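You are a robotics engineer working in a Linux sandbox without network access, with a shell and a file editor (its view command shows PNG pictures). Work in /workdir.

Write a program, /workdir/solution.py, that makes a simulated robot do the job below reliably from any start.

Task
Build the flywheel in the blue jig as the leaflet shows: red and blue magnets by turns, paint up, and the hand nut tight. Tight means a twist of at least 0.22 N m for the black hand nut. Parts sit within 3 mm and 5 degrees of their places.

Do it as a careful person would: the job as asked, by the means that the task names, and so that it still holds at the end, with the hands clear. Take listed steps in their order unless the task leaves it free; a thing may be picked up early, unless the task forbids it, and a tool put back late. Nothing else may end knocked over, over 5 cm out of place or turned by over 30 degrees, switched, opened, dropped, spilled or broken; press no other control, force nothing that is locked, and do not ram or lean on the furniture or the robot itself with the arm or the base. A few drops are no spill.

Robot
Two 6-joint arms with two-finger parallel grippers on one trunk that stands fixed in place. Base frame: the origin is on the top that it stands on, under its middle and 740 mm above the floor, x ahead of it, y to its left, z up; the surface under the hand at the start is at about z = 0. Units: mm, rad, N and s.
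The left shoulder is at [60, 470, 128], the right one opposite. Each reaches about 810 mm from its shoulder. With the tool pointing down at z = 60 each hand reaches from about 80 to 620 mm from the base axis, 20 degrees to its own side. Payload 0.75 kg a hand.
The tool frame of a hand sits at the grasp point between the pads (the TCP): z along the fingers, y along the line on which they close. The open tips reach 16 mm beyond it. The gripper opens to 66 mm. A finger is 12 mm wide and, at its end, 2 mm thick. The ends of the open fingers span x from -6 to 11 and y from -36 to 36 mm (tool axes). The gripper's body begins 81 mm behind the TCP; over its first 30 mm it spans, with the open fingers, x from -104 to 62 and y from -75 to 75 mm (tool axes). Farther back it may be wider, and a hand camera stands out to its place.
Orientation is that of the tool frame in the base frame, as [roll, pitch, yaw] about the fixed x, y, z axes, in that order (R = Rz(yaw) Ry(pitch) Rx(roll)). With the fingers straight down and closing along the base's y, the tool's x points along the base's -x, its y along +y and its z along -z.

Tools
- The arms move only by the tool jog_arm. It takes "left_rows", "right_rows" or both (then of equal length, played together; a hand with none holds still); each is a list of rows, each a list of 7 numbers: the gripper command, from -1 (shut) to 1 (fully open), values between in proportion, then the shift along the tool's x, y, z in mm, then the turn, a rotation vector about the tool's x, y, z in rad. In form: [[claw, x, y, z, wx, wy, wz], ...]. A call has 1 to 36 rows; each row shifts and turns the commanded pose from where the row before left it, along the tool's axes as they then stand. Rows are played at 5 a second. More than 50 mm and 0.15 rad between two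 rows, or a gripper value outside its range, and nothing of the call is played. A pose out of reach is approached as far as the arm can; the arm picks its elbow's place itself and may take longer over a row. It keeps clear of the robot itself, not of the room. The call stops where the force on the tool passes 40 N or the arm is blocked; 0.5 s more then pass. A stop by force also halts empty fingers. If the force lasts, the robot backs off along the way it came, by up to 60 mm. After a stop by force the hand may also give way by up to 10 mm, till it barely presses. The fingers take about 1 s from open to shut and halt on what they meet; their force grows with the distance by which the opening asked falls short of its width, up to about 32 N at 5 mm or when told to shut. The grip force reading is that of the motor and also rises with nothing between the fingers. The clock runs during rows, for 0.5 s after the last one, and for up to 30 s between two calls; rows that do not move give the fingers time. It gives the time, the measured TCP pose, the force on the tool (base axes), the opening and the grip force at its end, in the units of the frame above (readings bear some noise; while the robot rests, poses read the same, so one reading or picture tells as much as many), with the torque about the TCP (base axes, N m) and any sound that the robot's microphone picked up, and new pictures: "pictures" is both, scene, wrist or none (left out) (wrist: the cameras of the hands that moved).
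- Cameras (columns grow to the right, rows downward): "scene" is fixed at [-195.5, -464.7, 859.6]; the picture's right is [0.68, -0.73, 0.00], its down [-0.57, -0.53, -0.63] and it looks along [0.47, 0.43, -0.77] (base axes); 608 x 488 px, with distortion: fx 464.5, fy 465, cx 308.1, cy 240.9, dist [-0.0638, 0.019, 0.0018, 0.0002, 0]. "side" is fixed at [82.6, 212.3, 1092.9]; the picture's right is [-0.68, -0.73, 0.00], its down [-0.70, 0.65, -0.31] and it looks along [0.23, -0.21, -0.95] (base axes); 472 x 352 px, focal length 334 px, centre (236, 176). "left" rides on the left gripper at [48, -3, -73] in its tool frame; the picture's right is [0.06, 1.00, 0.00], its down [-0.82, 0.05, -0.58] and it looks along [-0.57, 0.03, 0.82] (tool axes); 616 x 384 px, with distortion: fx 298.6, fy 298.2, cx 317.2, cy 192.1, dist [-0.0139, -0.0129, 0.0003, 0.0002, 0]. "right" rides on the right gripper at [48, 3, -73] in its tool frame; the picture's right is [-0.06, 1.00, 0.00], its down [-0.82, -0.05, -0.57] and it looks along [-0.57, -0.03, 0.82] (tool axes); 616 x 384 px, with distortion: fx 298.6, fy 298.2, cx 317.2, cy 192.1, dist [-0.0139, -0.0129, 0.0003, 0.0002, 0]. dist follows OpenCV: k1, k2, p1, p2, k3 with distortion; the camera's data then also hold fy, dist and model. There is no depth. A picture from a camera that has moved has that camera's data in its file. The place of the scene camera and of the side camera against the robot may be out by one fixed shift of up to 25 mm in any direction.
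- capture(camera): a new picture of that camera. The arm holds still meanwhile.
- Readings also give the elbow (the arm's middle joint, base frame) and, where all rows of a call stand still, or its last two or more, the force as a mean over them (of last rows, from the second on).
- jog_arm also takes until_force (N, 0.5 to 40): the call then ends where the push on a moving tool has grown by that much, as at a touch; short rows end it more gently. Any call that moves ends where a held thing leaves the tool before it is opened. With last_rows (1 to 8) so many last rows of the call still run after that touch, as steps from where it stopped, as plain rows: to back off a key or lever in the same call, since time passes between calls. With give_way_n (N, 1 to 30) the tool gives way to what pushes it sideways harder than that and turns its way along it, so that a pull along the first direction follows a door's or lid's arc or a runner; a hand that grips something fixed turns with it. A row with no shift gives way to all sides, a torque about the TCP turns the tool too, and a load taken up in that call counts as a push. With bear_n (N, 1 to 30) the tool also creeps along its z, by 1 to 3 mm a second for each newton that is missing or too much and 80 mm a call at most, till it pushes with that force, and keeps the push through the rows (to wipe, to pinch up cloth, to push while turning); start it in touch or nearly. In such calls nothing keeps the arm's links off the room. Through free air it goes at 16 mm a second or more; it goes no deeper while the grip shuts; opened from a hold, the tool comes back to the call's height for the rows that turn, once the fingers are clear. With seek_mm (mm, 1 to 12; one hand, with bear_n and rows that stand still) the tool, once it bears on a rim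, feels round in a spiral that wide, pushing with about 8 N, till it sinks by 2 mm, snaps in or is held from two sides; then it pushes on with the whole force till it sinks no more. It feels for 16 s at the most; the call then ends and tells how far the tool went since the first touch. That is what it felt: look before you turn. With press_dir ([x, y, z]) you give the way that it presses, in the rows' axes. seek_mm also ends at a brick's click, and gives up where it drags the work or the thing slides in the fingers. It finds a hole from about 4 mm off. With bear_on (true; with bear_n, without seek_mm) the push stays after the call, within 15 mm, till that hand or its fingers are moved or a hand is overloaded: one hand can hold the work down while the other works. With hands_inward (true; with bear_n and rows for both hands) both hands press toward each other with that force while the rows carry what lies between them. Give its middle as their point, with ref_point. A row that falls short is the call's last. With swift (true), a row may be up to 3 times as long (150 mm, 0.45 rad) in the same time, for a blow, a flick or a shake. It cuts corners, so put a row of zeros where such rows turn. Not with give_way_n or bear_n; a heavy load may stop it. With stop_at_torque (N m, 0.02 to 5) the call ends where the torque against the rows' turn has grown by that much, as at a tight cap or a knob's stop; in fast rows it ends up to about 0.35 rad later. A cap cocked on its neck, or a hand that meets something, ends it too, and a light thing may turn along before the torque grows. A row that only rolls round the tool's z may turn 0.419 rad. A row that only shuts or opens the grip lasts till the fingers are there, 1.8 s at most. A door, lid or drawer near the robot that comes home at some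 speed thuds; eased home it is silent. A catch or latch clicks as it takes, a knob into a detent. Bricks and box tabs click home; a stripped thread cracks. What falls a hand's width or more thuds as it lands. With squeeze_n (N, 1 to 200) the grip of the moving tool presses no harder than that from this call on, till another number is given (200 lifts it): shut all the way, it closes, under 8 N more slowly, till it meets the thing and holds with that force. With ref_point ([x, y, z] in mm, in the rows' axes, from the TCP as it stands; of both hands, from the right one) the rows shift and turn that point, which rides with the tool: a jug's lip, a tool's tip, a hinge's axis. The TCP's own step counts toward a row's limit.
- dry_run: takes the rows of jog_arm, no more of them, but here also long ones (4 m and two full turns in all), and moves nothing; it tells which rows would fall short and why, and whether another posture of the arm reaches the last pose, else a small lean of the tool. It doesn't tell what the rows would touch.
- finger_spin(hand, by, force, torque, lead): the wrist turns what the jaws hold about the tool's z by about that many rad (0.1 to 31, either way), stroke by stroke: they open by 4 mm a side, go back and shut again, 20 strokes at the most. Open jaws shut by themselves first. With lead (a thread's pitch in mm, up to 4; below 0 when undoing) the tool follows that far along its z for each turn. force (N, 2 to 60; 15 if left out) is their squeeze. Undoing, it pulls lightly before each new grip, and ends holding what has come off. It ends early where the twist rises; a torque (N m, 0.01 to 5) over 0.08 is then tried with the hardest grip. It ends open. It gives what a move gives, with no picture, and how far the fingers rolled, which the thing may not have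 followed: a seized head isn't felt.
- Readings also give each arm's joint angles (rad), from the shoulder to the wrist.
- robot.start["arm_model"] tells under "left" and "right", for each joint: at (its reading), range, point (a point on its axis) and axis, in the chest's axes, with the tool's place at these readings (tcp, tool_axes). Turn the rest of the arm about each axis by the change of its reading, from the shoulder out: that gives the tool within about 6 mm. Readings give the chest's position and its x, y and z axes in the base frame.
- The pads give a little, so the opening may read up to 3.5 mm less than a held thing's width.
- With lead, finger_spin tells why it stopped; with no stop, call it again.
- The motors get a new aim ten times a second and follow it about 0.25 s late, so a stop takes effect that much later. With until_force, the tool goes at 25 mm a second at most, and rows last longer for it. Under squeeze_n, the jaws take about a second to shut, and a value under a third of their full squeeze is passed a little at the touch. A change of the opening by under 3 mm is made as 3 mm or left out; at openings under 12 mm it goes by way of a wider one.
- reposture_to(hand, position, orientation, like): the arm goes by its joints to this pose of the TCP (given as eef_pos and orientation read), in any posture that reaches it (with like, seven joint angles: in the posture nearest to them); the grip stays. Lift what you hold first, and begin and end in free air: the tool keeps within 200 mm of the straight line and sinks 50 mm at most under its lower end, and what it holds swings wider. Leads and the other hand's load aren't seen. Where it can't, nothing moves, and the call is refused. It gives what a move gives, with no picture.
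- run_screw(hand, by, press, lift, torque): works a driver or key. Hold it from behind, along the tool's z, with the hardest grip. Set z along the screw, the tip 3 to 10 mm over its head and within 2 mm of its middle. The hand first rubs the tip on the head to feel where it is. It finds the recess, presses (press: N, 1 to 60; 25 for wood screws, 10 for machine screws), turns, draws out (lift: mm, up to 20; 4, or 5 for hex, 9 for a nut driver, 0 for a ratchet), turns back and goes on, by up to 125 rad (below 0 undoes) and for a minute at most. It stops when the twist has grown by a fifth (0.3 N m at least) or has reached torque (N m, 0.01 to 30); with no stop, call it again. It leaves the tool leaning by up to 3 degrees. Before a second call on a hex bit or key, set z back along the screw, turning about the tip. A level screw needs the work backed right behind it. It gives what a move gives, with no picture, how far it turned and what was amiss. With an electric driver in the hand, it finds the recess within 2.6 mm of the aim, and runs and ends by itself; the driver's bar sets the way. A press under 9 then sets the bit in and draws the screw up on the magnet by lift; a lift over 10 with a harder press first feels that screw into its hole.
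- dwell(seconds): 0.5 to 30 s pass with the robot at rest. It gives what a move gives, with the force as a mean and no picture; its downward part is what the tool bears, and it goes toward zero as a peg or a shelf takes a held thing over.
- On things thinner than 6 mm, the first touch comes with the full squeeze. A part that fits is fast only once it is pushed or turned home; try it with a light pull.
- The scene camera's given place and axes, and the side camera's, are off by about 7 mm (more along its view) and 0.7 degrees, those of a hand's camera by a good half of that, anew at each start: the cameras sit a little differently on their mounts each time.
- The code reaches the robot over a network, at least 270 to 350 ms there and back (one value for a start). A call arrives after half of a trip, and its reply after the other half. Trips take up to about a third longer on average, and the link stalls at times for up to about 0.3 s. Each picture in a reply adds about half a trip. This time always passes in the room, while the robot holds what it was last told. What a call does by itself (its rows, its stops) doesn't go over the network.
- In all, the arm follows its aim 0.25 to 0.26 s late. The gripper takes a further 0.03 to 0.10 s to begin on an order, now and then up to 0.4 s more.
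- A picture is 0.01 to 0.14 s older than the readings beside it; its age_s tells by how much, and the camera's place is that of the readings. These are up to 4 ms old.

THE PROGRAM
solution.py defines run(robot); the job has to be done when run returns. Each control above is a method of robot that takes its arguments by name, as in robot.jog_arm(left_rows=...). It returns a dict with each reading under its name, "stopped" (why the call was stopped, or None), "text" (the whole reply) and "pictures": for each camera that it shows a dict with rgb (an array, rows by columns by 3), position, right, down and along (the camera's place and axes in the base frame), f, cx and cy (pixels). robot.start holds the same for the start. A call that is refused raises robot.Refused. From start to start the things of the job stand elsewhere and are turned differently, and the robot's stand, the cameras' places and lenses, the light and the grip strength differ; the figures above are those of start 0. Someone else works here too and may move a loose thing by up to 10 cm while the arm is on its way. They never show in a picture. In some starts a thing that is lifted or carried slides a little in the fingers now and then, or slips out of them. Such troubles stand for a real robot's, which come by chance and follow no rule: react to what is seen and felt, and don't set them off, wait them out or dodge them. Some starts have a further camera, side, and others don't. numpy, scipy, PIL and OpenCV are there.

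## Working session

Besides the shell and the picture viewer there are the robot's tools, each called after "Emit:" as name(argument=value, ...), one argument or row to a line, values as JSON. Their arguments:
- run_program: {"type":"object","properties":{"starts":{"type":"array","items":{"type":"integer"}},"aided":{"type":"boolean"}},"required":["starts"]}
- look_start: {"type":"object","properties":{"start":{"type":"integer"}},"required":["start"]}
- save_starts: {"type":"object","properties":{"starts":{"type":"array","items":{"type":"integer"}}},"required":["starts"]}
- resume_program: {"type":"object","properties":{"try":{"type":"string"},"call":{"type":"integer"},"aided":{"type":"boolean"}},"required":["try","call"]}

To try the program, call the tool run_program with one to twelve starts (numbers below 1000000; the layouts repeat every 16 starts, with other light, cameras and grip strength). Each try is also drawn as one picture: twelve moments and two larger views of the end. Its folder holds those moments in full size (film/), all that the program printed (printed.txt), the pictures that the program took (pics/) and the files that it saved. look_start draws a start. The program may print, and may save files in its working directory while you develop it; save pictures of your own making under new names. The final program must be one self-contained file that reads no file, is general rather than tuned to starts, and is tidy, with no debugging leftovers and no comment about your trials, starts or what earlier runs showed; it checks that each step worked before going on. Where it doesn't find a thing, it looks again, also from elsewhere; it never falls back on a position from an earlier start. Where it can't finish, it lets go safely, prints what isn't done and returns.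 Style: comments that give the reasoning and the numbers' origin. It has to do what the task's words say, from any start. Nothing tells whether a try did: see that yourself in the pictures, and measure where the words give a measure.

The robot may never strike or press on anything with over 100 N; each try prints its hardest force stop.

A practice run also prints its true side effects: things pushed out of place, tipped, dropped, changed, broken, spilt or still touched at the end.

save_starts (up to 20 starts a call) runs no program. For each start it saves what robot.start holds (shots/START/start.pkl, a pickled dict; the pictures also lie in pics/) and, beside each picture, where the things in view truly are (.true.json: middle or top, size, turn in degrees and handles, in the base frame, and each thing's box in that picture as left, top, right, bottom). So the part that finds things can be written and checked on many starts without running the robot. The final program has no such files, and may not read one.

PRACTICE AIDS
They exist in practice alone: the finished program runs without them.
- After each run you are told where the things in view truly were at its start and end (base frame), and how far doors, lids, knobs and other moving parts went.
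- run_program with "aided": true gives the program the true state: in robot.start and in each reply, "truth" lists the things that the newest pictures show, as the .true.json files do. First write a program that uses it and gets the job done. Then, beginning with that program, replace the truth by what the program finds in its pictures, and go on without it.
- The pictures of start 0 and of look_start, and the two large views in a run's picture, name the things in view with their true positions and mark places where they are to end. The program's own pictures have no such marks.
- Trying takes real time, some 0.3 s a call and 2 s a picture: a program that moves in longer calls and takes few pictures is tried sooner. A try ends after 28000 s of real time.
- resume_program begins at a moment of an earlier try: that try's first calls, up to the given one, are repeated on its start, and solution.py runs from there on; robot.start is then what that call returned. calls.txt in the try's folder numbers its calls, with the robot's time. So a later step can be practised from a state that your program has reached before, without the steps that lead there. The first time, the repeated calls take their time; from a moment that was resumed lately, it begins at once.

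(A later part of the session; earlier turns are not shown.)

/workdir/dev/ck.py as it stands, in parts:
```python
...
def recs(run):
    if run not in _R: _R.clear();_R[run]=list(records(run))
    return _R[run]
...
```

```bash
cd /workdir; cat src/h_planner.py
```

```text
# ---------------------------------------------------------------- planning

SLACK = .055  # the hand may lean 3 degrees more than meant, so what is far from the tips needs more room
LONGEST_REACH = 594.  # of the wrist from the shoulder, with the elbow still a little bent
RELEASE = 4.  # how far the fingers open to let go; less than 3 mm isn't carried out
VIEW_RAY = np.array([-np.sin(22 * DEG), 0, np.cos(22 * DEG)])  # the middle of what the fingers leave free
# Points of the tool, each with the distance that the robot keeps between it and the lowest 47 mm
# of the shoulder's upright axis. Mapped with dry_run, to about 8 mm.
GUARDS = np.array([(0, -42, -12, 124), (0, 42, -12, 124), (0, -42, -76, 143), (0, 42, -76, 143), (0, 0, -150, 175)])


def swept_points(opening, held=None):
    """Points of the hand and of what it holds, each with the room that it needs."""
    points = hand_points(opening)
    points = np.c_[points, SLACK * (TIP - points[:, 2])]
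    return points if held is None else np.vstack([points, np.c_[held.corners(), np.zeros(len(held.corners()))][::2]])


def clearance(tools, points, obstacles, table=0., enough=20):
    """For each pose of the tool, how near these points of it come to the table or an obstacle."""
    world, slack = apply(tools, points[:, :3]), points[:, 3] + np.zeros((len(tools), 1))
    room, low, high = world[..., 2] - table, world.min((0, 1)), world.max((0, 1))
    for shape, pose in obstacles:
        middle, bound = apply(pose, shape.middle), shape.bound + enough
        if norm(np.clip(middle, low, high) - middle) < bound:
            near = world[..., 2] < apply(pose, shape.corners)[:, 2].max() + enough + slack if bound < 1e3 else room < 1e4
            near[near] = norm(world[near] - middle) < bound + slack[near]
            room[near] = np.minimum(room[near], shape.distance(apply(inverse(pose), world[near])))
    return (room - slack).min(-1)


def foot_room(hand, tools):
    """How far poses of the tool are from where the robot would hold it back, to guard the arm's own foot."""
    points = apply(tools, GUARDS[:, :3]) - SHOULDER[hand] * (1, 1, 0)
    points[..., 2] = np.maximum(points[..., 2] - 47, 0)
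    return (norm(points) - GUARDS[:, 3]).min(-1)


def lean_cost(tools):
    return ((np.pi - tilt(tools)) / (25 * DEG)) ** 2


def shoulder_load(hand, kind, poses):
    return 9.81e-3 * kind.mass * norm((poses[..., :3, 3] - SHOULDER[hand])[..., :2])


def room_cost(room, least=.4, wanted=4.5):
    return np.where(room < least, np.inf, 3 * np.clip(1 - room / wanted, 0, 1) ** 2)


def cheapest(costs, extra, batch=60, budget=900):
    """The index with the least sum of `costs` and `extra(indices)`, and that sum. `extra` is slow
    and never negative, so it is asked only about those that can still win by a margin."""
    order, best = np.argsort(costs), (None, np.inf)
    for first in range(0, len(order), batch):
        some = order[first:first + batch]
        some = some[costs[some] < best[1] - .1]
        if not len(some) or first > budget and best[0] is not None:
            break
        totals = costs[some] + extra(some)
        if totals.min() < best[1]:
            best = some[totals.argmin()], totals.min()
    return best


def hold_poses(hold, part, pitches):
    """The tool's poses for a hold, at each pitch about each of its closing lines that lies about level."""
    turned = part.gripped(hold) @ rot(1, 90 * DEG * hold.endwise) @ rot(2, np.array(hold.azimuths) * DEG)
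    turned = turned[abs(turned[:, 2, 0]) < max(.15, abs(turned[:, 2, 0]).min() + .01)]
    points = apply(turned, hold.point) if hold.round_axis else apply(part.pose, hold.point) + np.zeros((len(turned), 1))
    y = turned[:, :3, 0]
    z = unit(y * y[:, 2:] - UP)
    level = shift(*points.T)
    level[:, :3, :3] = np.stack([np.cross(y, z), y, z], -1) @ rot(0, hold.lean * DEG)[:3, :3]
    if hold.spins:
        return level @ shift(z=hold.dip - TIP)
    # The lowest corner of the pad lies `dip` under the point, though above the part's floor, and the
    # point is midway across the pad at its height.
    dip = np.clip(points[:, 2] - part.corners()[:, 2].min() - .8, 1, hold.dip)[:, None]
    c, s = np.cos(pitches), np.sin(pitches)
    corner = np.where(s > 0, PAD_FAR, PAD_NEAR)
    near = dip / (c + NEAR_SLOPE * s)
    far = dip / (c - FAR_SLOPE * s)
    across = np.minimum(dip / (abs(s) + 1e-9), PAD_NEAR - PAD_FAR)  # along the tip's edge, then up the other side
    near = np.where(s > 0, near * (1 - across * abs(s) / dip), near)
    far = np.where(s > 0, far, far * (1 - across * abs(s) / dip))
    x = corner + np.where(s > 0, across, -across) / 2 + (NEAR_SLOPE * near - FAR_SLOPE * far) / 2
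    return (level[:, None] @ rot(1, pitches) @ shift(-x, 0, (near + far) / 2 - TIP)).reshape(-1, 4, 4)


@dataclass
class Plan:
    """How a part is taken and where it is put."""
    hand: str
    hold: Hold
    grip: np.ndarray  # the tool's pose in the part's frame
    opening: float
    goal: int  # which of the poses asked for
    cost: float
    spot: np.ndarray = None  # where it is stood on the table, if it doesn't go straight to its seat


class Planner:
    def __init__(self, calibration, bench):
        self.calibration, self.bench = calibration, bench

    def posture_cost(self, hand, tools, rises=(0, 40), burden=0.):
        """Near its limits an arm follows badly, and a strongly turned wrist is the least well calibrated.
        The shoulder stalls at about 12 N m, of which `burden` comes from the load."""
        tools = shift(z=np.array(rises))[:, None] @ tools
        q = self.calibration.joints(hand, tools)
        margin, room = joint_margin(q).min(0), foot_room(hand, tools).min(0)
        folded = np.clip(1 - to_polar(q[0])[:, 1] / 200, 0, 1)
        strain = np.maximum(weight_torques(hand, q[0])[:, 1] + burden - 10, 0) / 1.6
        costs = (3 * np.clip(1 - margin / .4, 0, 1) ** 2 + 6 * np.clip(1 - room / 30, 0, 1) ** 2 + 8 * folded ** 2
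                 + 3 * strain ** 2 + .5 * (q[0, :, 5] / np.pi) ** 2 + .3 * q[0, :, 3] ** 2)
        return np.where((margin < .06) | (room < 2) | (strain > 1), np.inf, costs)

    def grips(self, hand, part, seating):
        """The ways in which the hand can take the part, as (cost, hold, opening, tool in the part's frame).
        Of those that the part's symmetry makes the same, only the best is kept."""
        if part.hold:
            return [(0, part.hold, part.hold.width, inverse(part.pose))] * (part.hold.seats or not seating)
        upright, burden = tilt(part.pose) < 20 * DEG, shoulder_load(hand, part.kind, part.pose)
        pitches = (np.arange(-40, 41, 10) if upright else np.arange(-50, 51, 4)) * DEG
        obstacles, found = self.bench.obstacles(but=part) + [(part.kind.shape, part.pose)], {}
        for number, hold in enumerate(part.kind.holds):
            tools = hold_poses(hold, part, pitches)
            slope = abs(tools[:, 2, 1])
            costs = hold.cost + lean_cost(tools) + 6 * slope + self.posture_cost(hand, tools, burden=burden)
            for tried in part.shunned:
                costs += 2 * (norm(difference(tried, tools)[:, 3:]) < .6)
            costs[slope > .75] = np.inf
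            tools, costs = tools[costs < np.inf], costs[costs < np.inf]
            if not len(tools) or seating and not hold.seats or hold.spins and tilt(part.pose) > 8 * DEG:
                continue
            grips = inverse(part.gripped(hold)) @ tools
            azimuths = np.arctan2(grips[:, 1, 1], grips[:, 0, 1]) + .01
            keys = np.c_[azimuths % (2 * np.pi / part.kind.symmetry) // .26, np.arctan2(grips[:, 2, 0], -grips[:, 2, 2]) // .06 + .5]
            for opening in hold.width + abs(hold.twist) / 4 + np.array([10, 5]):
                # The tips may come right down to the table; the soft arm takes no harm from a touch.
                rooms = clearance(tools, swept_points(opening), obstacles, table=-3)
                for key, cost, grip in zip(keys, costs + room_cost(rooms), grips):
                    if cost < found.get((number, *key), (np.inf,))[0]:
                        found[(number, *key)] = cost, hold, opening, grip
                tight = rooms < 2
                tools, costs, keys, grips = tools[tight], costs[tight], keys[tight], grips[tight]
                if not tight.any():
                    break
        return list(found.values())

    def plan(self, hand, part, grips, goals, goal_costs):
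        """The best way for the hand to bring the part into one of these poses by one of these grips, or None."""
        if not grips:
            return None
        tools = (goals @ np.array([g[3] for g in grips])[:, None]).reshape(-1, 4, 4)
        costs = (np.array([g[0] for g in grips])[:, None] + goal_costs).ravel() + lean_cost(tools)
        worth = np.argsort(costs)[:6000]
        # A part may come to sit in the fingers some degrees off the plan, so the plan leaves a margin.
        worth = worth[tilt(tools[worth]) > np.pi - (58 if part.hold else 50) * DEG]
        if not len(worth):
            return None
        burdens = shoulder_load(hand, part.kind, goals)[worth % len(goals)]
        costs = costs[worth] + self.posture_cost(hand, tools[worth], burden=burdens)
        obstacles = self.bench.obstacles(but=part)

        def tightness(some):
            widths = np.array([grips[i // len(goals)][1].width for i in worth[some]])
            rooms = np.zeros(len(some))
            for width in set(widths):
                same = widths == width
                rooms[same] = clearance(tools[worth[some[same]]], swept_points(width + RELEASE), obstacles, table=-3)
            return room_cost(rooms)

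        best, cost = cheapest(costs, tightness)
        if best is not None:
            _, hold, opening, grip = grips[worth[best] // len(goals)]
            return Plan(hand, hold, grip, opening, worth[best] % len(goals), cost)

    def free_spots(self, hands, radius, but=None):
        """Places on the table, the best first, with room for a part and in easy reach of these hands."""
        jig = self.bench.jig()
        spots = apply(jig, grid(range(-240, 200, 15), range(-400, 460, 15), [1]))
        rooms = clearance(shift(*spots.T), np.zeros((1, 4)), self.bench.obstacles(but), table=-1e3, enough=radius + 60)
        reach = np.array([norm(spots - SHOULDER[hand] * (1, 1, 0)) for hand in hands])
        costs = (norm(spots - jig[:3, 3]) / 400 + 3 * np.clip(1 - (rooms - radius) / 60, 0, 1) ** 2
                 + (np.clip(abs(reach - 380) - 90, 0, None) ** 2).sum(0) / 50 ** 2)
        costs[rooms < radius + 9] = np.inf
        chosen = []
        for i in np.argsort(costs)[:400]:
            if costs[i] < np.inf and all(norm(spots[i] - spot) > 40 for spot in chosen):
                chosen.append(spots[i] - UP)
        return chosen[:8]

    def stagings(self, hand, part, attitude=None):
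        """Yields plans that put the part on a free place, upright or in that attitude."""
        kind, grips = part.kind, self.grips(hand, part, False)
        spots = self.free_spots({hand, "right"}, norm(kind.shape.corners[:, :2]).max(), part)
        # A part that keeps coming back gets another place each time, so that the same trouble doesn't recur.
        for spot in np.roll(spots, -max(part.tries - 3, 0), 0):
            poses, costs = shift(*spot) @ turns(18) @ kind.looks(99, attitude)[0], np.zeros(18)
            if attitude is not None:
                # A part on its side is stood up by a hand that leans halfway toward its top, which has to be possible.
                tools = shift(*spot) @ downward(np.arctan2(-poses[:, 1, 2], -poses[:, 0, 2]), 48 * DEG) @ shift(z=-TIP)
                rooms = clearance(tools, swept_points(45), self.bench.obstacles(part), table=-1e3)
                costs = 3 * self.posture_cost(hand, tools) + room_cost(rooms, 5, 20)
                poses, costs = (poses[:, None] @ turns(kind.symmetry)).reshape(-1, 4, 4), costs.repeat(kind.symmetry)
            plan = self.plan(hand, part, grips, poses, costs)
            if plan:
                plan.spot = poses[plan.goal]
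                yield plan

    def camera_poses(self, hand, point, distances, yaws, pitches):
        """Tool poses that show the point in the free part of the picture, and their distances."""
        distance, yaw, pitch = grid(distances, yaws, pitches).T
        target = self.calibration.mount(hand)[:3, 3] + distance[:, None] * VIEW_RAY
        return shift(*point) @ downward(yaw, pitch) @ shift(*-target.T), distance

    def view_pose(self, hand, points, distance, like, but=None, slant=0., unlike=()):
        """A pose from which to see the points from about that far, turned as nearly as may be like `like`.
        The line of sight leans by `slant` or more, and differs from those of the cameras `unlike`."""
        middle = points.mean(0)
        tools, distances = self.camera_poses(hand, middle, distance * np.array([1, 1.25, 1.6, 2.1, 2.7]),
                                             np.arange(0, 360, 15) * DEG, np.arange(-20, 61, 10) * DEG)
        eyes = apply(tools, self.calibration.mount(hand)[:3, 3])
        costs = (self.posture_cost(hand, tools, [0]) + 5 * np.log(distances / distance) + lean_cost(tools) / 4
                 + norm(difference(like, tools)[:, 3:]) * (.7 if slant else 2)
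                 + 12 * np.maximum(slant - np.arccos(unit(eyes - middle)[:, 2]), 0))
        for camera in unlike:
            costs += 8 * np.maximum(.8 - norm(unit(eyes - middle) - unit(camera[:3, 3] - middle)), 0)
        obstacles = self.bench.obstacles(but)

        def blocked(some):
            hidden = np.array([self.bench.hidden(points, eye, but).mean() for eye in eyes[some]])
            return room_cost(clearance(tools[some], swept_points(FULL_OPENING), obstacles, table=15), 8, 20) + 6 * hidden

        best = cheapest(costs, blocked, batch=8)[0]
        return None if best is None else tools[best]

    def press_pose(self, hand, point, but):
        """A pose in which the tips of the shut fingers are on the point, or None."""
        tools = shift(*point) @ downward(*grid(np.arange(0, 360, 15), [-10, 0, 10]).T * DEG) @ shift(-PAD_MIDDLE, 0, -TIP)
        rooms = clearance(shift(z=2) @ tools, swept_points(0), self.bench.obstacles(but))
        costs = self.posture_cost(hand, tools) + 4 * lean_cost(tools) + room_cost(rooms, -1, 2.5)
        return tools[costs.argmin()] if costs.min() < np.inf else None

    def lookouts(self, hand, height):
        """Poses all over the hand's reach from which to search the table."""
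        bearing, r, yaw, pitch = grid(np.arange(-100, 101, 14) * DEG, range(140, 600, 65),
                                      np.array([-80, -40, 0, 40, 80]) * DEG, np.array([-22, 5]) * DEG).T
        tools = shift(*SHOULDER[hand][:2], height) @ rot(2, bearing) @ shift(r) @ downward(yaw, pitch)
        tools = tools[self.posture_cost(hand, tools, [0]) < 2]
        return tools[clearance(tools, swept_points(FULL_OPENING), self.bench.obstacles()) > 15]

    def raised(self, hand, tool, points, level):
        """Joints along a straight rise that takes all the points above `level`; at full stretch the wrist draws in."""
        rise = max(0, level - apply(tool, points[:, :3])[:, 2].min())
        tools = shift(z=np.linspace(0, rise, 5)) @ tool
        wrists = tools[:, :3, 3] - HAND_LENGTH * tool[:3, 2] - SHOULDER[hand]
        excess = norm(wrists[:, :2]) - np.sqrt(np.maximum(max(LONGEST_REACH, norm(wrists[0])) ** 2 - wrists[:, 2] ** 2, 0))
        tools[:, :2, 3] -= unit(wrists[:, :2]) * np.maximum(excess, 0)[:, None]
        return self.calibration.joints(hand, tools)

    def route(self, hand, start, goal, points):
        """Joints along a way from one pose to the other: up, across as low as is clear, and down.
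        The lowest level passes over any part that hasn't been seen; low is best for one that slips."""
        obstacles, best = [(shape.filled, pose) for shape, pose in self.bench.obstacles()], (-np.inf, None)
        for level in (48, 80, 102, 140, 200, 290):
            up, down = (self.raised(hand, tool, points, level) for tool in (start, goal))
            ends = to_polar(np.array([up[-1], down[-1]]))
            # A detour draws the arm in, or swings it toward the front and so away from the pole.
            for pull, swing in ((0, 0), (90, 0), (200, 0), (0, .25)):
                # The steps are short enough that no finger can skip over the stud.
                length = abs(ends[1] - ends[0]) @ (500, 1, 1, 50, 100, 50) + 4.7 * (pull + 800 * swing)
                along = np.linspace(0, 1, 5 + int(length / 14))
                polar, bulge = ends[0] + np.outer(along, ends[1] - ends[0]), np.minimum(1.5 * np.sin(np.pi * along), 1)
                polar[:, 0] *= 1 - swing * bulge
                polar[:, 1] -= np.clip(polar[:, 1] - 180, 0, pull) * bulge
                across = from_polar(polar)
                tools = self.calibration.tool(hand, across)
                rooms = np.minimum(clearance(tools, points, obstacles, table=24), foot_room(hand, tools))
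                if joint_margin(across).min() < min(0, joint_margin(across[[0, -1]]).min()) - .01:
                    continue
                # Beside a tall thing, no level gives more room than the ends have.
                ends_room = rooms[[0, -1]].min() if level > 100 else np.inf
                if rooms.min() > max(min(12, ends_room - 1), 0):
                    return np.vstack([up, across, down[::-1]])
                if rooms.min() > max(best[0], min(0, ends_room - 2)) + 1:
                    best = rooms.min(), np.vstack([up, across, down[::-1]])
        if best[1] is None:
            raise Trouble("there is no clear way")
        return best[1]
```

```bash
cd /workdir; cat dev/stuck.py; cat dev/ed.py; sed -n '/^JIG/,$p' src/b_shapes.py | cut -c1-170
```

```text
"""stuck.py: the parts that couldn't be reached in the drop runs"""
from ck import *
CASES=[('024_start144',107,'rivet'),('024_start145',420,'bar'),('024_start149',136,'rivet'),('024_start152',214,'red magnet'),('024_start152',289,'blue magnet'),('024_start152',322,'liner'),('024_start157',122,'rivet')]
def case(run,n,name):
    cks=sorted(int(os.path.basename(f)[:4]) for f in glob.glob(f'/workdir/runs/{run}/ck/*.pkl'))
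    job=job_at(run,n,ck=min(c for c in cks if c>=n))
    part=[p for p in job.bench.loose if p.kind.name==name and abs(p.likeness-.2)<1e-6][0]
    return job,part
if __name__=='__main__':
  ims=[]
  for run,n,name in CASES:
    job,part=case(run,n,name);b=job.bench;step=[s for s in STEPS if s.name==name][0]
    rel=[pose_text(inverse(p)@part.pose) for p in [b.jig()]+[p for _,p in b.racks()]]
    print(run,name,rel,[len(job.planner.grips(h,part,False)) for h in SIDE])
    p=job.choose(part,b.free_seats(step),list(SIDE));print('   ',p and (p.hand,round(p.cost,1),part.kind.holds.index(p.hold),p.opening))
    m=max(pictured(run,0,n));v=job_at(run,m).rig.view.update();s=v.sighting(part.kind.shape);uv=s.drawn(part.pose,s.edges(part.pose))[0];k=3 if not part.kind.large else 1.5
    im=cv2.resize(v.picture.rgb[...,::-1],None,fx=k,fy=k,interpolation=cv2.INTER_CUBIC)
    for u in (uv+.5)*k: cv2.circle(im,tuple(int(x) for x in u),1,(255,0,255),-1)
    ims.append(cv2.getRectSubPix(im,(440,440),tuple(map(float,uv.mean(0)*k)))[::-1,::-1].copy())
  mont(ims,'/tmp/m.png',4,1)
def sub(f,a,b):
    f='/workdir/src/'+[n for n in __import__('os').listdir('/workdir/src') if n.startswith(f+'_')][0] if len(f)==1 else f
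    s=open(f).read();assert s.count(a)==1,(f,a,s.count(a));open(f,'w').write(s.replace(a,b))
def between(f,a,b,new):
    f='/workdir/src/'+[n for n in __import__('os').listdir('/workdir/src') if n.startswith(f+'_')][0] if len(f)==1 else f
    s=open(f).read();assert s.count(a)==1,(f,a,s.count(a));i=s.index(a);j=s.index(b,i+len(a)) if b else len(s);open(f,'w').write(s[:i]+new+s[j:])
JIG = Shape(
    [block(-80, 80, -80, 80, 0, PLATE_TOP), tube(0, 59.1, 0, DISC_TOP), tube(0, 12.8, 0, DISC_TOP + 3),
     tube(0, 8.5, 0, SHAFT_TOP - 2), tube(0, 4, 0, STUD_TOP - 1), tube(0, 3, 0, STUD_TOP),
     block(-11.2, 0, -2, 2, 0, DISC_TOP + 21)],
    [rectangle(-79.9, 79.9, -79.9, 79.9, PLATE_TOP, 6), arc(59.1, DISC_TOP, step=4), rivet_holes(3.8, DISC_TOP),
     arc(3, STUD_TOP, step=1.5)],
    [(4, SHAFT_TOP + 3, STUD_TOP - 2)],
    spots={"blue": np.vstack([rectangle(-72, 72, -72, 72, PLATE_TOP, 24), repeated(arc(78, PLATE_TOP, span=(.6, 1), step=10), 4)])})
JIG.corners = np.vstack([JIG.corners, grid([-80, 80], [-80, 80], [0]), (0, 0, STUD_TOP)])
JIG.screws = np.vstack([grid([-71, 71], [-71, 71], [PLATE_TOP + 1]), grid([0], [0], np.arange(SHAFT_TOP - 2, STUD_TOP + 2, 4))])

PIN_HOLES = repeated(arc(2.45, 4, 39.2, step=1), 2)
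CUP = Shape(
    [tube(52.2, 55.5, 0, 32), tube(53.6, 55, 0, 34), tube(13.4, 55.5, 0, 4)],
    [arc(55.3, 33.3, step=5), arc(53.4, 34, step=7), arc(55.3, .5, step=9), arc(13.4, 4), rivet_holes(3.4, 4), PIN_HOLES],
    [(55.5, 3, 31)], {"brass": np.vstack([arc(20, 4, step=12), arc(46, 4, step=20), arc(55.5, 17, step=20)])})

KEYWAY = np.vstack([line((-8.8, y, 24), (-11.7, y, 24), .7) for y in (-2.4, 2.4)] + [line((-11.7, -2.2, 24), (-11.7, 2.2, 24), .7)])
HUB = Shape(
    [tube(8.83, 36, 0, 5), tube(8.83, 15.45, 0, 24)],
    [arc(36.2, 5, step=4), arc(36.2, 0, step=5), rivet_holes(3.3, 5), arc(15.45, 24),
     arc(8.83, 24, span=(-2.85, 2.85), step=2), KEYWAY],
    [(15.45, 8, 23)], {"grey": np.vstack([arc(33, 5, step=14), arc(13.5, 24, step=10)])})

RIVET = Shape(
    [tube(0, 5.5, 17.5, 21.3), tube(0, 4.9, 17.5, 22), tube(0, 3, 4, 18), tube(0, 1.7, 0, 18)],
    [arc(4.9, 22, step=1.1), arc(5.5, 17.5, step=1.5), arc(1.7, 0, step=2)],
    [(5.5, 17.7, 21), (3, 4, 17.5)], brims=[(3, 4)])

JIG.hollows = CUP.hollows = HUB.hollows = Shape([tube(0, 5.5, -9, 40, x, y) for x, y in apply(rot(2, np.arange(30, 360, 60) * DEG), (27, 0, 0))[:, :2]])

# The cage's ribs have a roof each, whose ridge is level with the rim. One solid makes two opposite ribs.
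RIB = np.vstack([line((45.5, 0, 26), (51.4, 0, 26), 2)] + [line((51.4, s, 21.5), (51.4, y, z), step)
                                                          for s in (-2.4, 2.4) for y, z, step in ((s, 3, 4), (0, 26, 2))])
RIB_FACES = np.array([(0, s, rise, top) for s in (-1, 1) for rise, top in ((0, 2.4), (.53, 13.8))])
CAGE = Shape(
    [tube(42.6, 44.6, 0, 25), tube(43, 44, 0, 26), tube(42.6, 51.4, 0, 1.2)]
    + [tube(43, 51.4, 0, 26, cuts=RIB_FACES @ rot(2, (22.5 + 45 * k) * DEG)) for k in range(4)],
    [arc(51.4, 1.2, step=5), arc(44.1, 26, step=4), arc(42.9, 26, step=4), arc(42.6, 0, step=5), repeated(RIB, 8, 22.5 * DEG)],
    spots={"green": np.vstack([arc(42.6, 13, step=16), arc(43.6, 26, step=16), repeated(arc(44.6, 13, span=(-.2, .2)), 8),
                               repeated(line((47, 0, 26), (50, 0, 26)), 8, 22.5 * DEG)])})

# A magnet is an arc of the ring that the eight make; its origin is the arc's middle and x points outward.
POCKET_RADIUS, MAGNET_ANGLE = 48.4, 18.55 * DEG


def magnet_shape(colour):
    a, x = MAGNET_ANGLE, -POCKET_RADIUS
    inner, outer = POCKET_RADIUS - 3, POCKET_RADIUS + 3
    edges = [arc(r, z, x, span=(-a, a), step=2.5) for r in (inner, outer) for z in (0, 11, 24)]
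    spots = {colour: [arc(POCKET_RADIUS, 24, x, span=(-.9 * a, .9 * a), step=4)], "black": []}
    for name, z in ((colour, 20), (colour, 15), ("black", 7), ("black", 3)):
        spots[name] += [arc(r, z, x, span=(-.9 * a, .9 * a), step=6) for r in (inner, outer)]
    spots["black"].append(arc(POCKET_RADIUS, 0, x, span=(-.9 * a, .9 * a), step=4))
    for end in (-a, a):
        face = [line((inner, 0, z), (outer, 0, z), 2) for z in (0, 11, 24)]
        face += [line((r, 0, 0), (r, 0, 24), 2.5) for r in (inner, outer)]
        edges.append(carried(shift(x) @ rot(2, end), np.vstack(face)))
    ends = [(-np.sin(a), s * np.cos(a), 0, POCKET_RADIUS * np.sin(a)) for s in (-1, 1)]
    return Shape([tube(inner, outer, 0, 24, x, cuts=ends)], edges, spots={c: np.vstack(p) for c, p in spots.items()})


LINER = Shape(
    [tube(40, 42, 0, 15), tube(40.4, 47.5, 14.5, 16)],
    [arc(47.5, 15.6, step=4), arc(40.4, 16, step=4), arc(40, 0, step=5), arc(41.6, 0, step=5)], [(42, 3, 13)])

BAR_END = np.arcsin(12 / 50.5)
BAR = Shape(
    [tube(4.4, 50.5, 0, 12, cuts=[(0, -1, 0, 12), (0, 1, 0, 12)])],
    [arc(4.4, z, step=1.5) for z in (0, 12)]
    + [repeated(np.vstack([line((-49, 12, z), (49, 12, z), 4), arc(50.5, z, span=(-BAR_END, BAR_END), step=2)]), 2)
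       for z in (0, 12)],
    spots={"orange": np.vstack([rectangle(-45, 45, -8, 8, z, 12) for z in (0, 12)] + [rectangle(-49, 49, -12, 12, 6, 12)])})

# The nut's knob is a disc with six lobes, the first along x, over a brass boss.
NUT_RADIUS = 18.3
NUT = Shape(
    [tube(4.3, 15, 8, 22), tube(4.3, 9.4, 0, 9)]
    + [block(10, NUT_RADIUS - .3, -4, 4, 8, 22, rot(2, 60 * k * DEG)) for k in range(6)],
    [arc(4.3, 22, step=2), arc(9.4, .5, step=2), arc(4.3, .5, step=2)]
    + [repeated(arc(NUT_RADIUS, z, span=(-13 * DEG, 13 * DEG), step=1.8), 6) for z in (8, 22)]
    + [repeated(arc(6.55, z, 21.55, span=(130 * DEG, 230 * DEG), step=2), 6, 30 * DEG) for z in (8, 22)],
    spots={"black": np.vstack([arc(8, 22, step=8), arc(13, 22, step=8), arc(13, 8, step=8),
                               repeated(line((NUT_RADIUS, 0, 11), (NUT_RADIUS, 0, 19), 4), 6)]),
           "brass": arc(6.8, 0, step=4)})


def rack_shape(half_x, half_y, openings):
    """A tray with a flange at each end that is screwed down in its corners. Its hollows are 2.5 mm too wide, for errors."""
    ends, top = half_x + 17.7, RACK_TOP
    shape = Shape([block(-half_x, half_x, -half_y, half_y, 0, top), block(-ends, ends, -half_y, half_y, 0, FLANGE_TOP)],
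                  [rectangle(-half_x, half_x, -half_y, half_y, top, 6), rectangle(-ends, ends, -half_y, half_y, FLANGE_TOP, 8),
                   *openings])
    shape.screws = np.c_[grid([9.5 - ends, ends - 9.5], [9 - half_y, half_y - 9]), np.full(4, FLANGE_TOP + 1)]
    boxes = [np.c_[edges[:, :2].min(0) - 2.5, edges[:, :2].max(0) + 2.5] for edges in openings]
    shape.hollows = Shape([block(*box.ravel(), 0, top) for box in boxes])
    return shape


RACK_TOP, FLANGE_TOP = 14., 5.
SLOTS, SOCKETS = grid([-63, -21, 21, 63], [-28, 28]), grid([-40, 0, 40], [-18, 18])
MAGNET_RACK = rack_shape(75, 52, [rectangle(x - 4.5, x + 4.5, y - 17.1, y + 17.1, RACK_TOP, 5) for x, y in SLOTS])
RIVET_RACK = rack_shape(52.1, 30, [arc(3.2, RACK_TOP, x, y, step=1.8) for x, y in SOCKETS])


def leaflet_shape(lean, half=210., height=310.):
    """The board on its wedge; the origin is the middle of its foot, x points away from the reader.
    Its marks are the frame, the panels' lines and the dark blue jigs in the last two panels."""
    board = rot(1, lean)

    def strokes(*corners):
        return carried(board, np.vstack([line((0, *a), (0, *b), 7) for a, b in zip(corners, corners[1:])]))

    edges = [strokes((half, 190), (half, 4), (-half, 4), (-half, 190)), strokes((-4.5, 41), (-66.5, 18), (-95, 64)),
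             strokes((-116, 14), (-185, 14), (-185, 83.5), (-116, 83.5), (-116, 14))]
    edges += [strokes((y, 12), (y, 188)) for y in (-101, 0, 101)] + [strokes((-202, z), (202, z)) for z in (100, 188)]
    blue = np.vstack([grid([0], [-122, -179], [21, 34, 63, 77]), [(0, -19, 42), (0, -62, 27), (0, -76, 46), (0, -86, 62)]])
    wedge = [(0, 0, -1, 0), (0, 0, 1, height * np.cos(lean)), (1, 0, 0, 190), (0, 1, 0, half), (0, -1, 0, half),
             (-np.cos(lean), 0, np.sin(lean), 0)]
    shape = Shape([(wedge, ANY_RADIUS)], edges, spots={"blue": apply(board, blue)})
    shape.corners = np.vstack([apply(board, grid([0], [-half, half], [0, height])), grid([190], [-half, half], [0])])
    return shape


LEAFLET_LEAN = 30 * DEG
LEAFLET = leaflet_shape(LEAFLET_LEAN)

# Fingers, in the tool frame: where the pads end, and how the faces slope back from there.
TIP, PAD_NEAR, PAD_FAR, TIP_THICKNESS = 14.6, 9.1, -.9, 1.63
NEAR_SLOPE, FAR_SLOPE, OUTER_SLOPE, INNER_SLOPE = .197, .36, .457, .1
PAD_MIDDLE = (PAD_NEAR + PAD_FAR) / 2
FULL_OPENING = 66.


def finger_point(opening, side, near, outer, back):
    """A point `back` mm from the tip; `near` (the camera's side) and `outer` run from 0 to 1 across the blade."""
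    x = near * (PAD_NEAR + NEAR_SLOPE * back) + (1 - near) * (PAD_FAR - FAR_SLOPE * back)
    y = outer * (TIP_THICKNESS + OUTER_SLOPE * back) + (1 - outer) * INNER_SLOPE * back
    return np.stack([x, side * (opening / 2 - .12 + y), TIP - back], -1)


def finger_shape(opening):
    solids, edges, y = [], [], opening / 2 - .12
    for s in (-1, 1):
        solids.append(([(0, 0, 1, TIP), (0, 0, -1, 66), (1, 0, NEAR_SLOPE, PAD_NEAR + NEAR_SLOPE * TIP),
                        (-1, 0, FAR_SLOPE, FAR_SLOPE * TIP - PAD_FAR), (0, -s, -INNER_SLOPE, -y - INNER_SLOPE * TIP),
                        (0, s, OUTER_SLOPE, y + TIP_THICKNESS + OUTER_SLOPE * TIP)], ANY_RADIUS))
        solids.append(block(-40, 27.5, *sorted((s * (y + 5), s * (y + 60))), -66, -36))  # the finger's root
        edges += [line(finger_point(opening, s, 0, 0, 0), finger_point(opening, s, 1, 0, 0), 1),
                  line(finger_point(opening, s, 0, 0, 0), finger_point(opening, s, 0, 0, 45), 2),
                  line(finger_point(opening, s, 1, 1, 0), finger_point(opening, s, 1, 1, 35), 2)]
    return Shape(solids, edges)


def finger_hulls(opening):
    """Corners of convex bodies round what the camera sees of the fingers: a blade and a root each."""
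    for side in (-1, 1):
        yield finger_point(opening, side, *grid([0, 1], [0, 1], [0, 66]).T)
        yield np.vstack([grid([-30, 27.5], side * (opening / 2 + np.array([8, 60])), [-55, -36]),
                         [finger_point(opening, side, near, 1, 28) for near in (0, 1)]])


def hand_points(opening):
    """Points all over the hand, for collisions. The body is a cross of the fingers' rail and
    the cameras' brackets, which spans what the robot's description says."""
    backs = [0, 2.5, 5, 8, 12, 16, 21, 27, 34, 42, 52, 66]
    blades = finger_point(opening, *grid([-1, 1], [0, .33, .67, 1], [0, 1], backs).T)
    roots = grid([-40, -18, 5, 27.5], np.outer([-1, 1], opening / 2 + np.array([6, 24, 42])).ravel(), [-36, -58])
    rail, brackets = grid([-24, 0, 24], range(-75, 76, 25), [-81, -115]), grid([-104, -78, -50, 45, 62], [-30, 0, 30], [-81, -115])
    housings = np.vstack([grid([-135, -80], [-25, 25], [-112, -150]), grid([35, 66], [-22, 22], [-62])])
    wrist = grid([-45, 0, 45], [-45, 0, 45], [-160, -200, -240])
    return np.vstack([blades, roots, rail, brackets, housings, wrist])
```

```bash
cd /workdir/dev; export OMP_NUM_THREADS=1; cat ck.py; python3 - <<'E'
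from ck import *
R=recs('025_start196')
for n in list(range(208,213))+list(range(221,228)):
    name,kw,r=R[n]
    print(n,name,len(kw.get('right_rows',[])),r['right_contact_force'],r['right_moment'],r['right_grip_width'],r['right_gripper_force'],r['right_eef_pos'],[k for k in r if 'sound' in k], re.findall(r'[^\n]*(?:sound|heard|thud|click)[^\n]*',r['text']) if (re:=__import__('re')) else '')
print(np.array(R[225][1]['right_rows']).round(3))
print(np.array(R[224][1]['right_rows']).round(3))
E
```

```text
"""job_at(run, call): job from the newest checkpoint <= call, with the readings and the view of that call"""
from core import *
from replay import records
import os
_log,_snap=log,snap
exec(open('/workdir/dev/hooks.py').read());_D['replay']=True
_R={}
def recs(run):
    if run not in _R: _R.clear();_R[run]=list(records(run))
    return _R[run]
class Fake: pass
def job_at(run,call,ck=None):
    R=recs(run);rb=Fake();rb.start=R[0][2];job=Builder(rb)
    cks=[int(os.path.basename(f)[:4]) for f in glob.glob(f'/workdir/runs/{run}/ck/*.pkl')]
    ck=ck or max([c for c in cks if c<=call] or [min(cks)])
    dev_load(job,pickle.load(open(glob.glob(f'/workdir/runs/{run}/ck/%04d.pkl'%ck)[0],'rb')))
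    r=R[call][2];h=next((h for h in SIDE if h+'_rows' in R[call][1]),job.hand);job.hand=h;job.rig.take_in(h,r);job.reply=r;_D['calls']=call
    return job
def pictured(run,a=0,b=10**9): return [i for i,r in enumerate(recs(run)) if a<=i<=b and i and r[2].get('pictures')]
import core as _core
_core.pose_text=pose_text
208 jog_arm 5 [7.7, 12.6, 0.9] [-0.19, 0.0, -0.01] 5.1 33.0 [371.0, 8.8, 99.5] [] []
209 jog_arm 4 [1.0, 2.2, 3.7] [-0.2, 0.2, -0.05] 5.1 33.1 [370.7, 9.5, 90.4] [] []
210 jog_arm 5 [12.4, 18.6, -0.8] [-0.15, 0.23, 0.0] 5.1 33.0 [371.0, 8.1, 83.1] [] []
211 jog_arm 2 [-3.0, -3.9, -2.3] [0.08, -0.09, -0.02] 5.1 33.1 [370.7, 7.7, 82.7] [] []
212 jog_arm 1 [-6.4, -10.1, -2.6] [0.22, -0.07, -0.02] 11.1 0.1 [371.0, 6.7, 81.7] [] []
221 jog_arm 32 [8.6, 23.4, 2.4] [-0.16, 0.15, -0.04] 5.1 33.6 [324.7, 53.8, 114.8] [] []
222 jog_arm 5 [8.4, 22.8, 1.7] [-0.23, 0.02, -0.09] 5.1 33.4 [325.5, 54.8, 108.9] [] []
223 jog_arm 5 [8.7, 24.6, 1.3] [-0.23, 0.0, -0.08] 5.1 33.0 [324.5, 55.0, 93.9] [] []
224 jog_arm 4 [-2.1, -5.8, 0.8] [-0.09, 0.15, -0.04] 5.1 33.5 [324.4, 54.7, 83.6] [] []
225 jog_arm 2 [6.6, 18.8, 1.2] [-0.2, 0.18, -0.02] 5.1 32.9 [323.5, 55.2, 85.4] [] []
226 jog_arm 1 [4.2, 11.5, 2.5] [-0.25, 0.04, -0.05] 11.1 0.1 [323.2, 55.7, 84.6] [] []
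227 jog_arm 5 [3.5, 7.2, -3.8] [0.18, -0.17, 0.06] 11.1 0.0 [321.9, 52.4, 118.2] [] []
[[-1.   -3.15  0.58 -9.36 -0.01 -0.    0.01]
 [-1.   -1.21 -0.22 -3.02  0.   -0.    0.  ]]
[[-1.    6.36 -1.19 18.65  0.03  0.01 -0.01]
 [-1.    1.33  0.14  4.04  0.   -0.    0.  ]
 [-1.    0.85  0.1   2.56  0.   -0.    0.  ]
 [-1.    0.    0.    0.    0.    0.    0.  ]]
```

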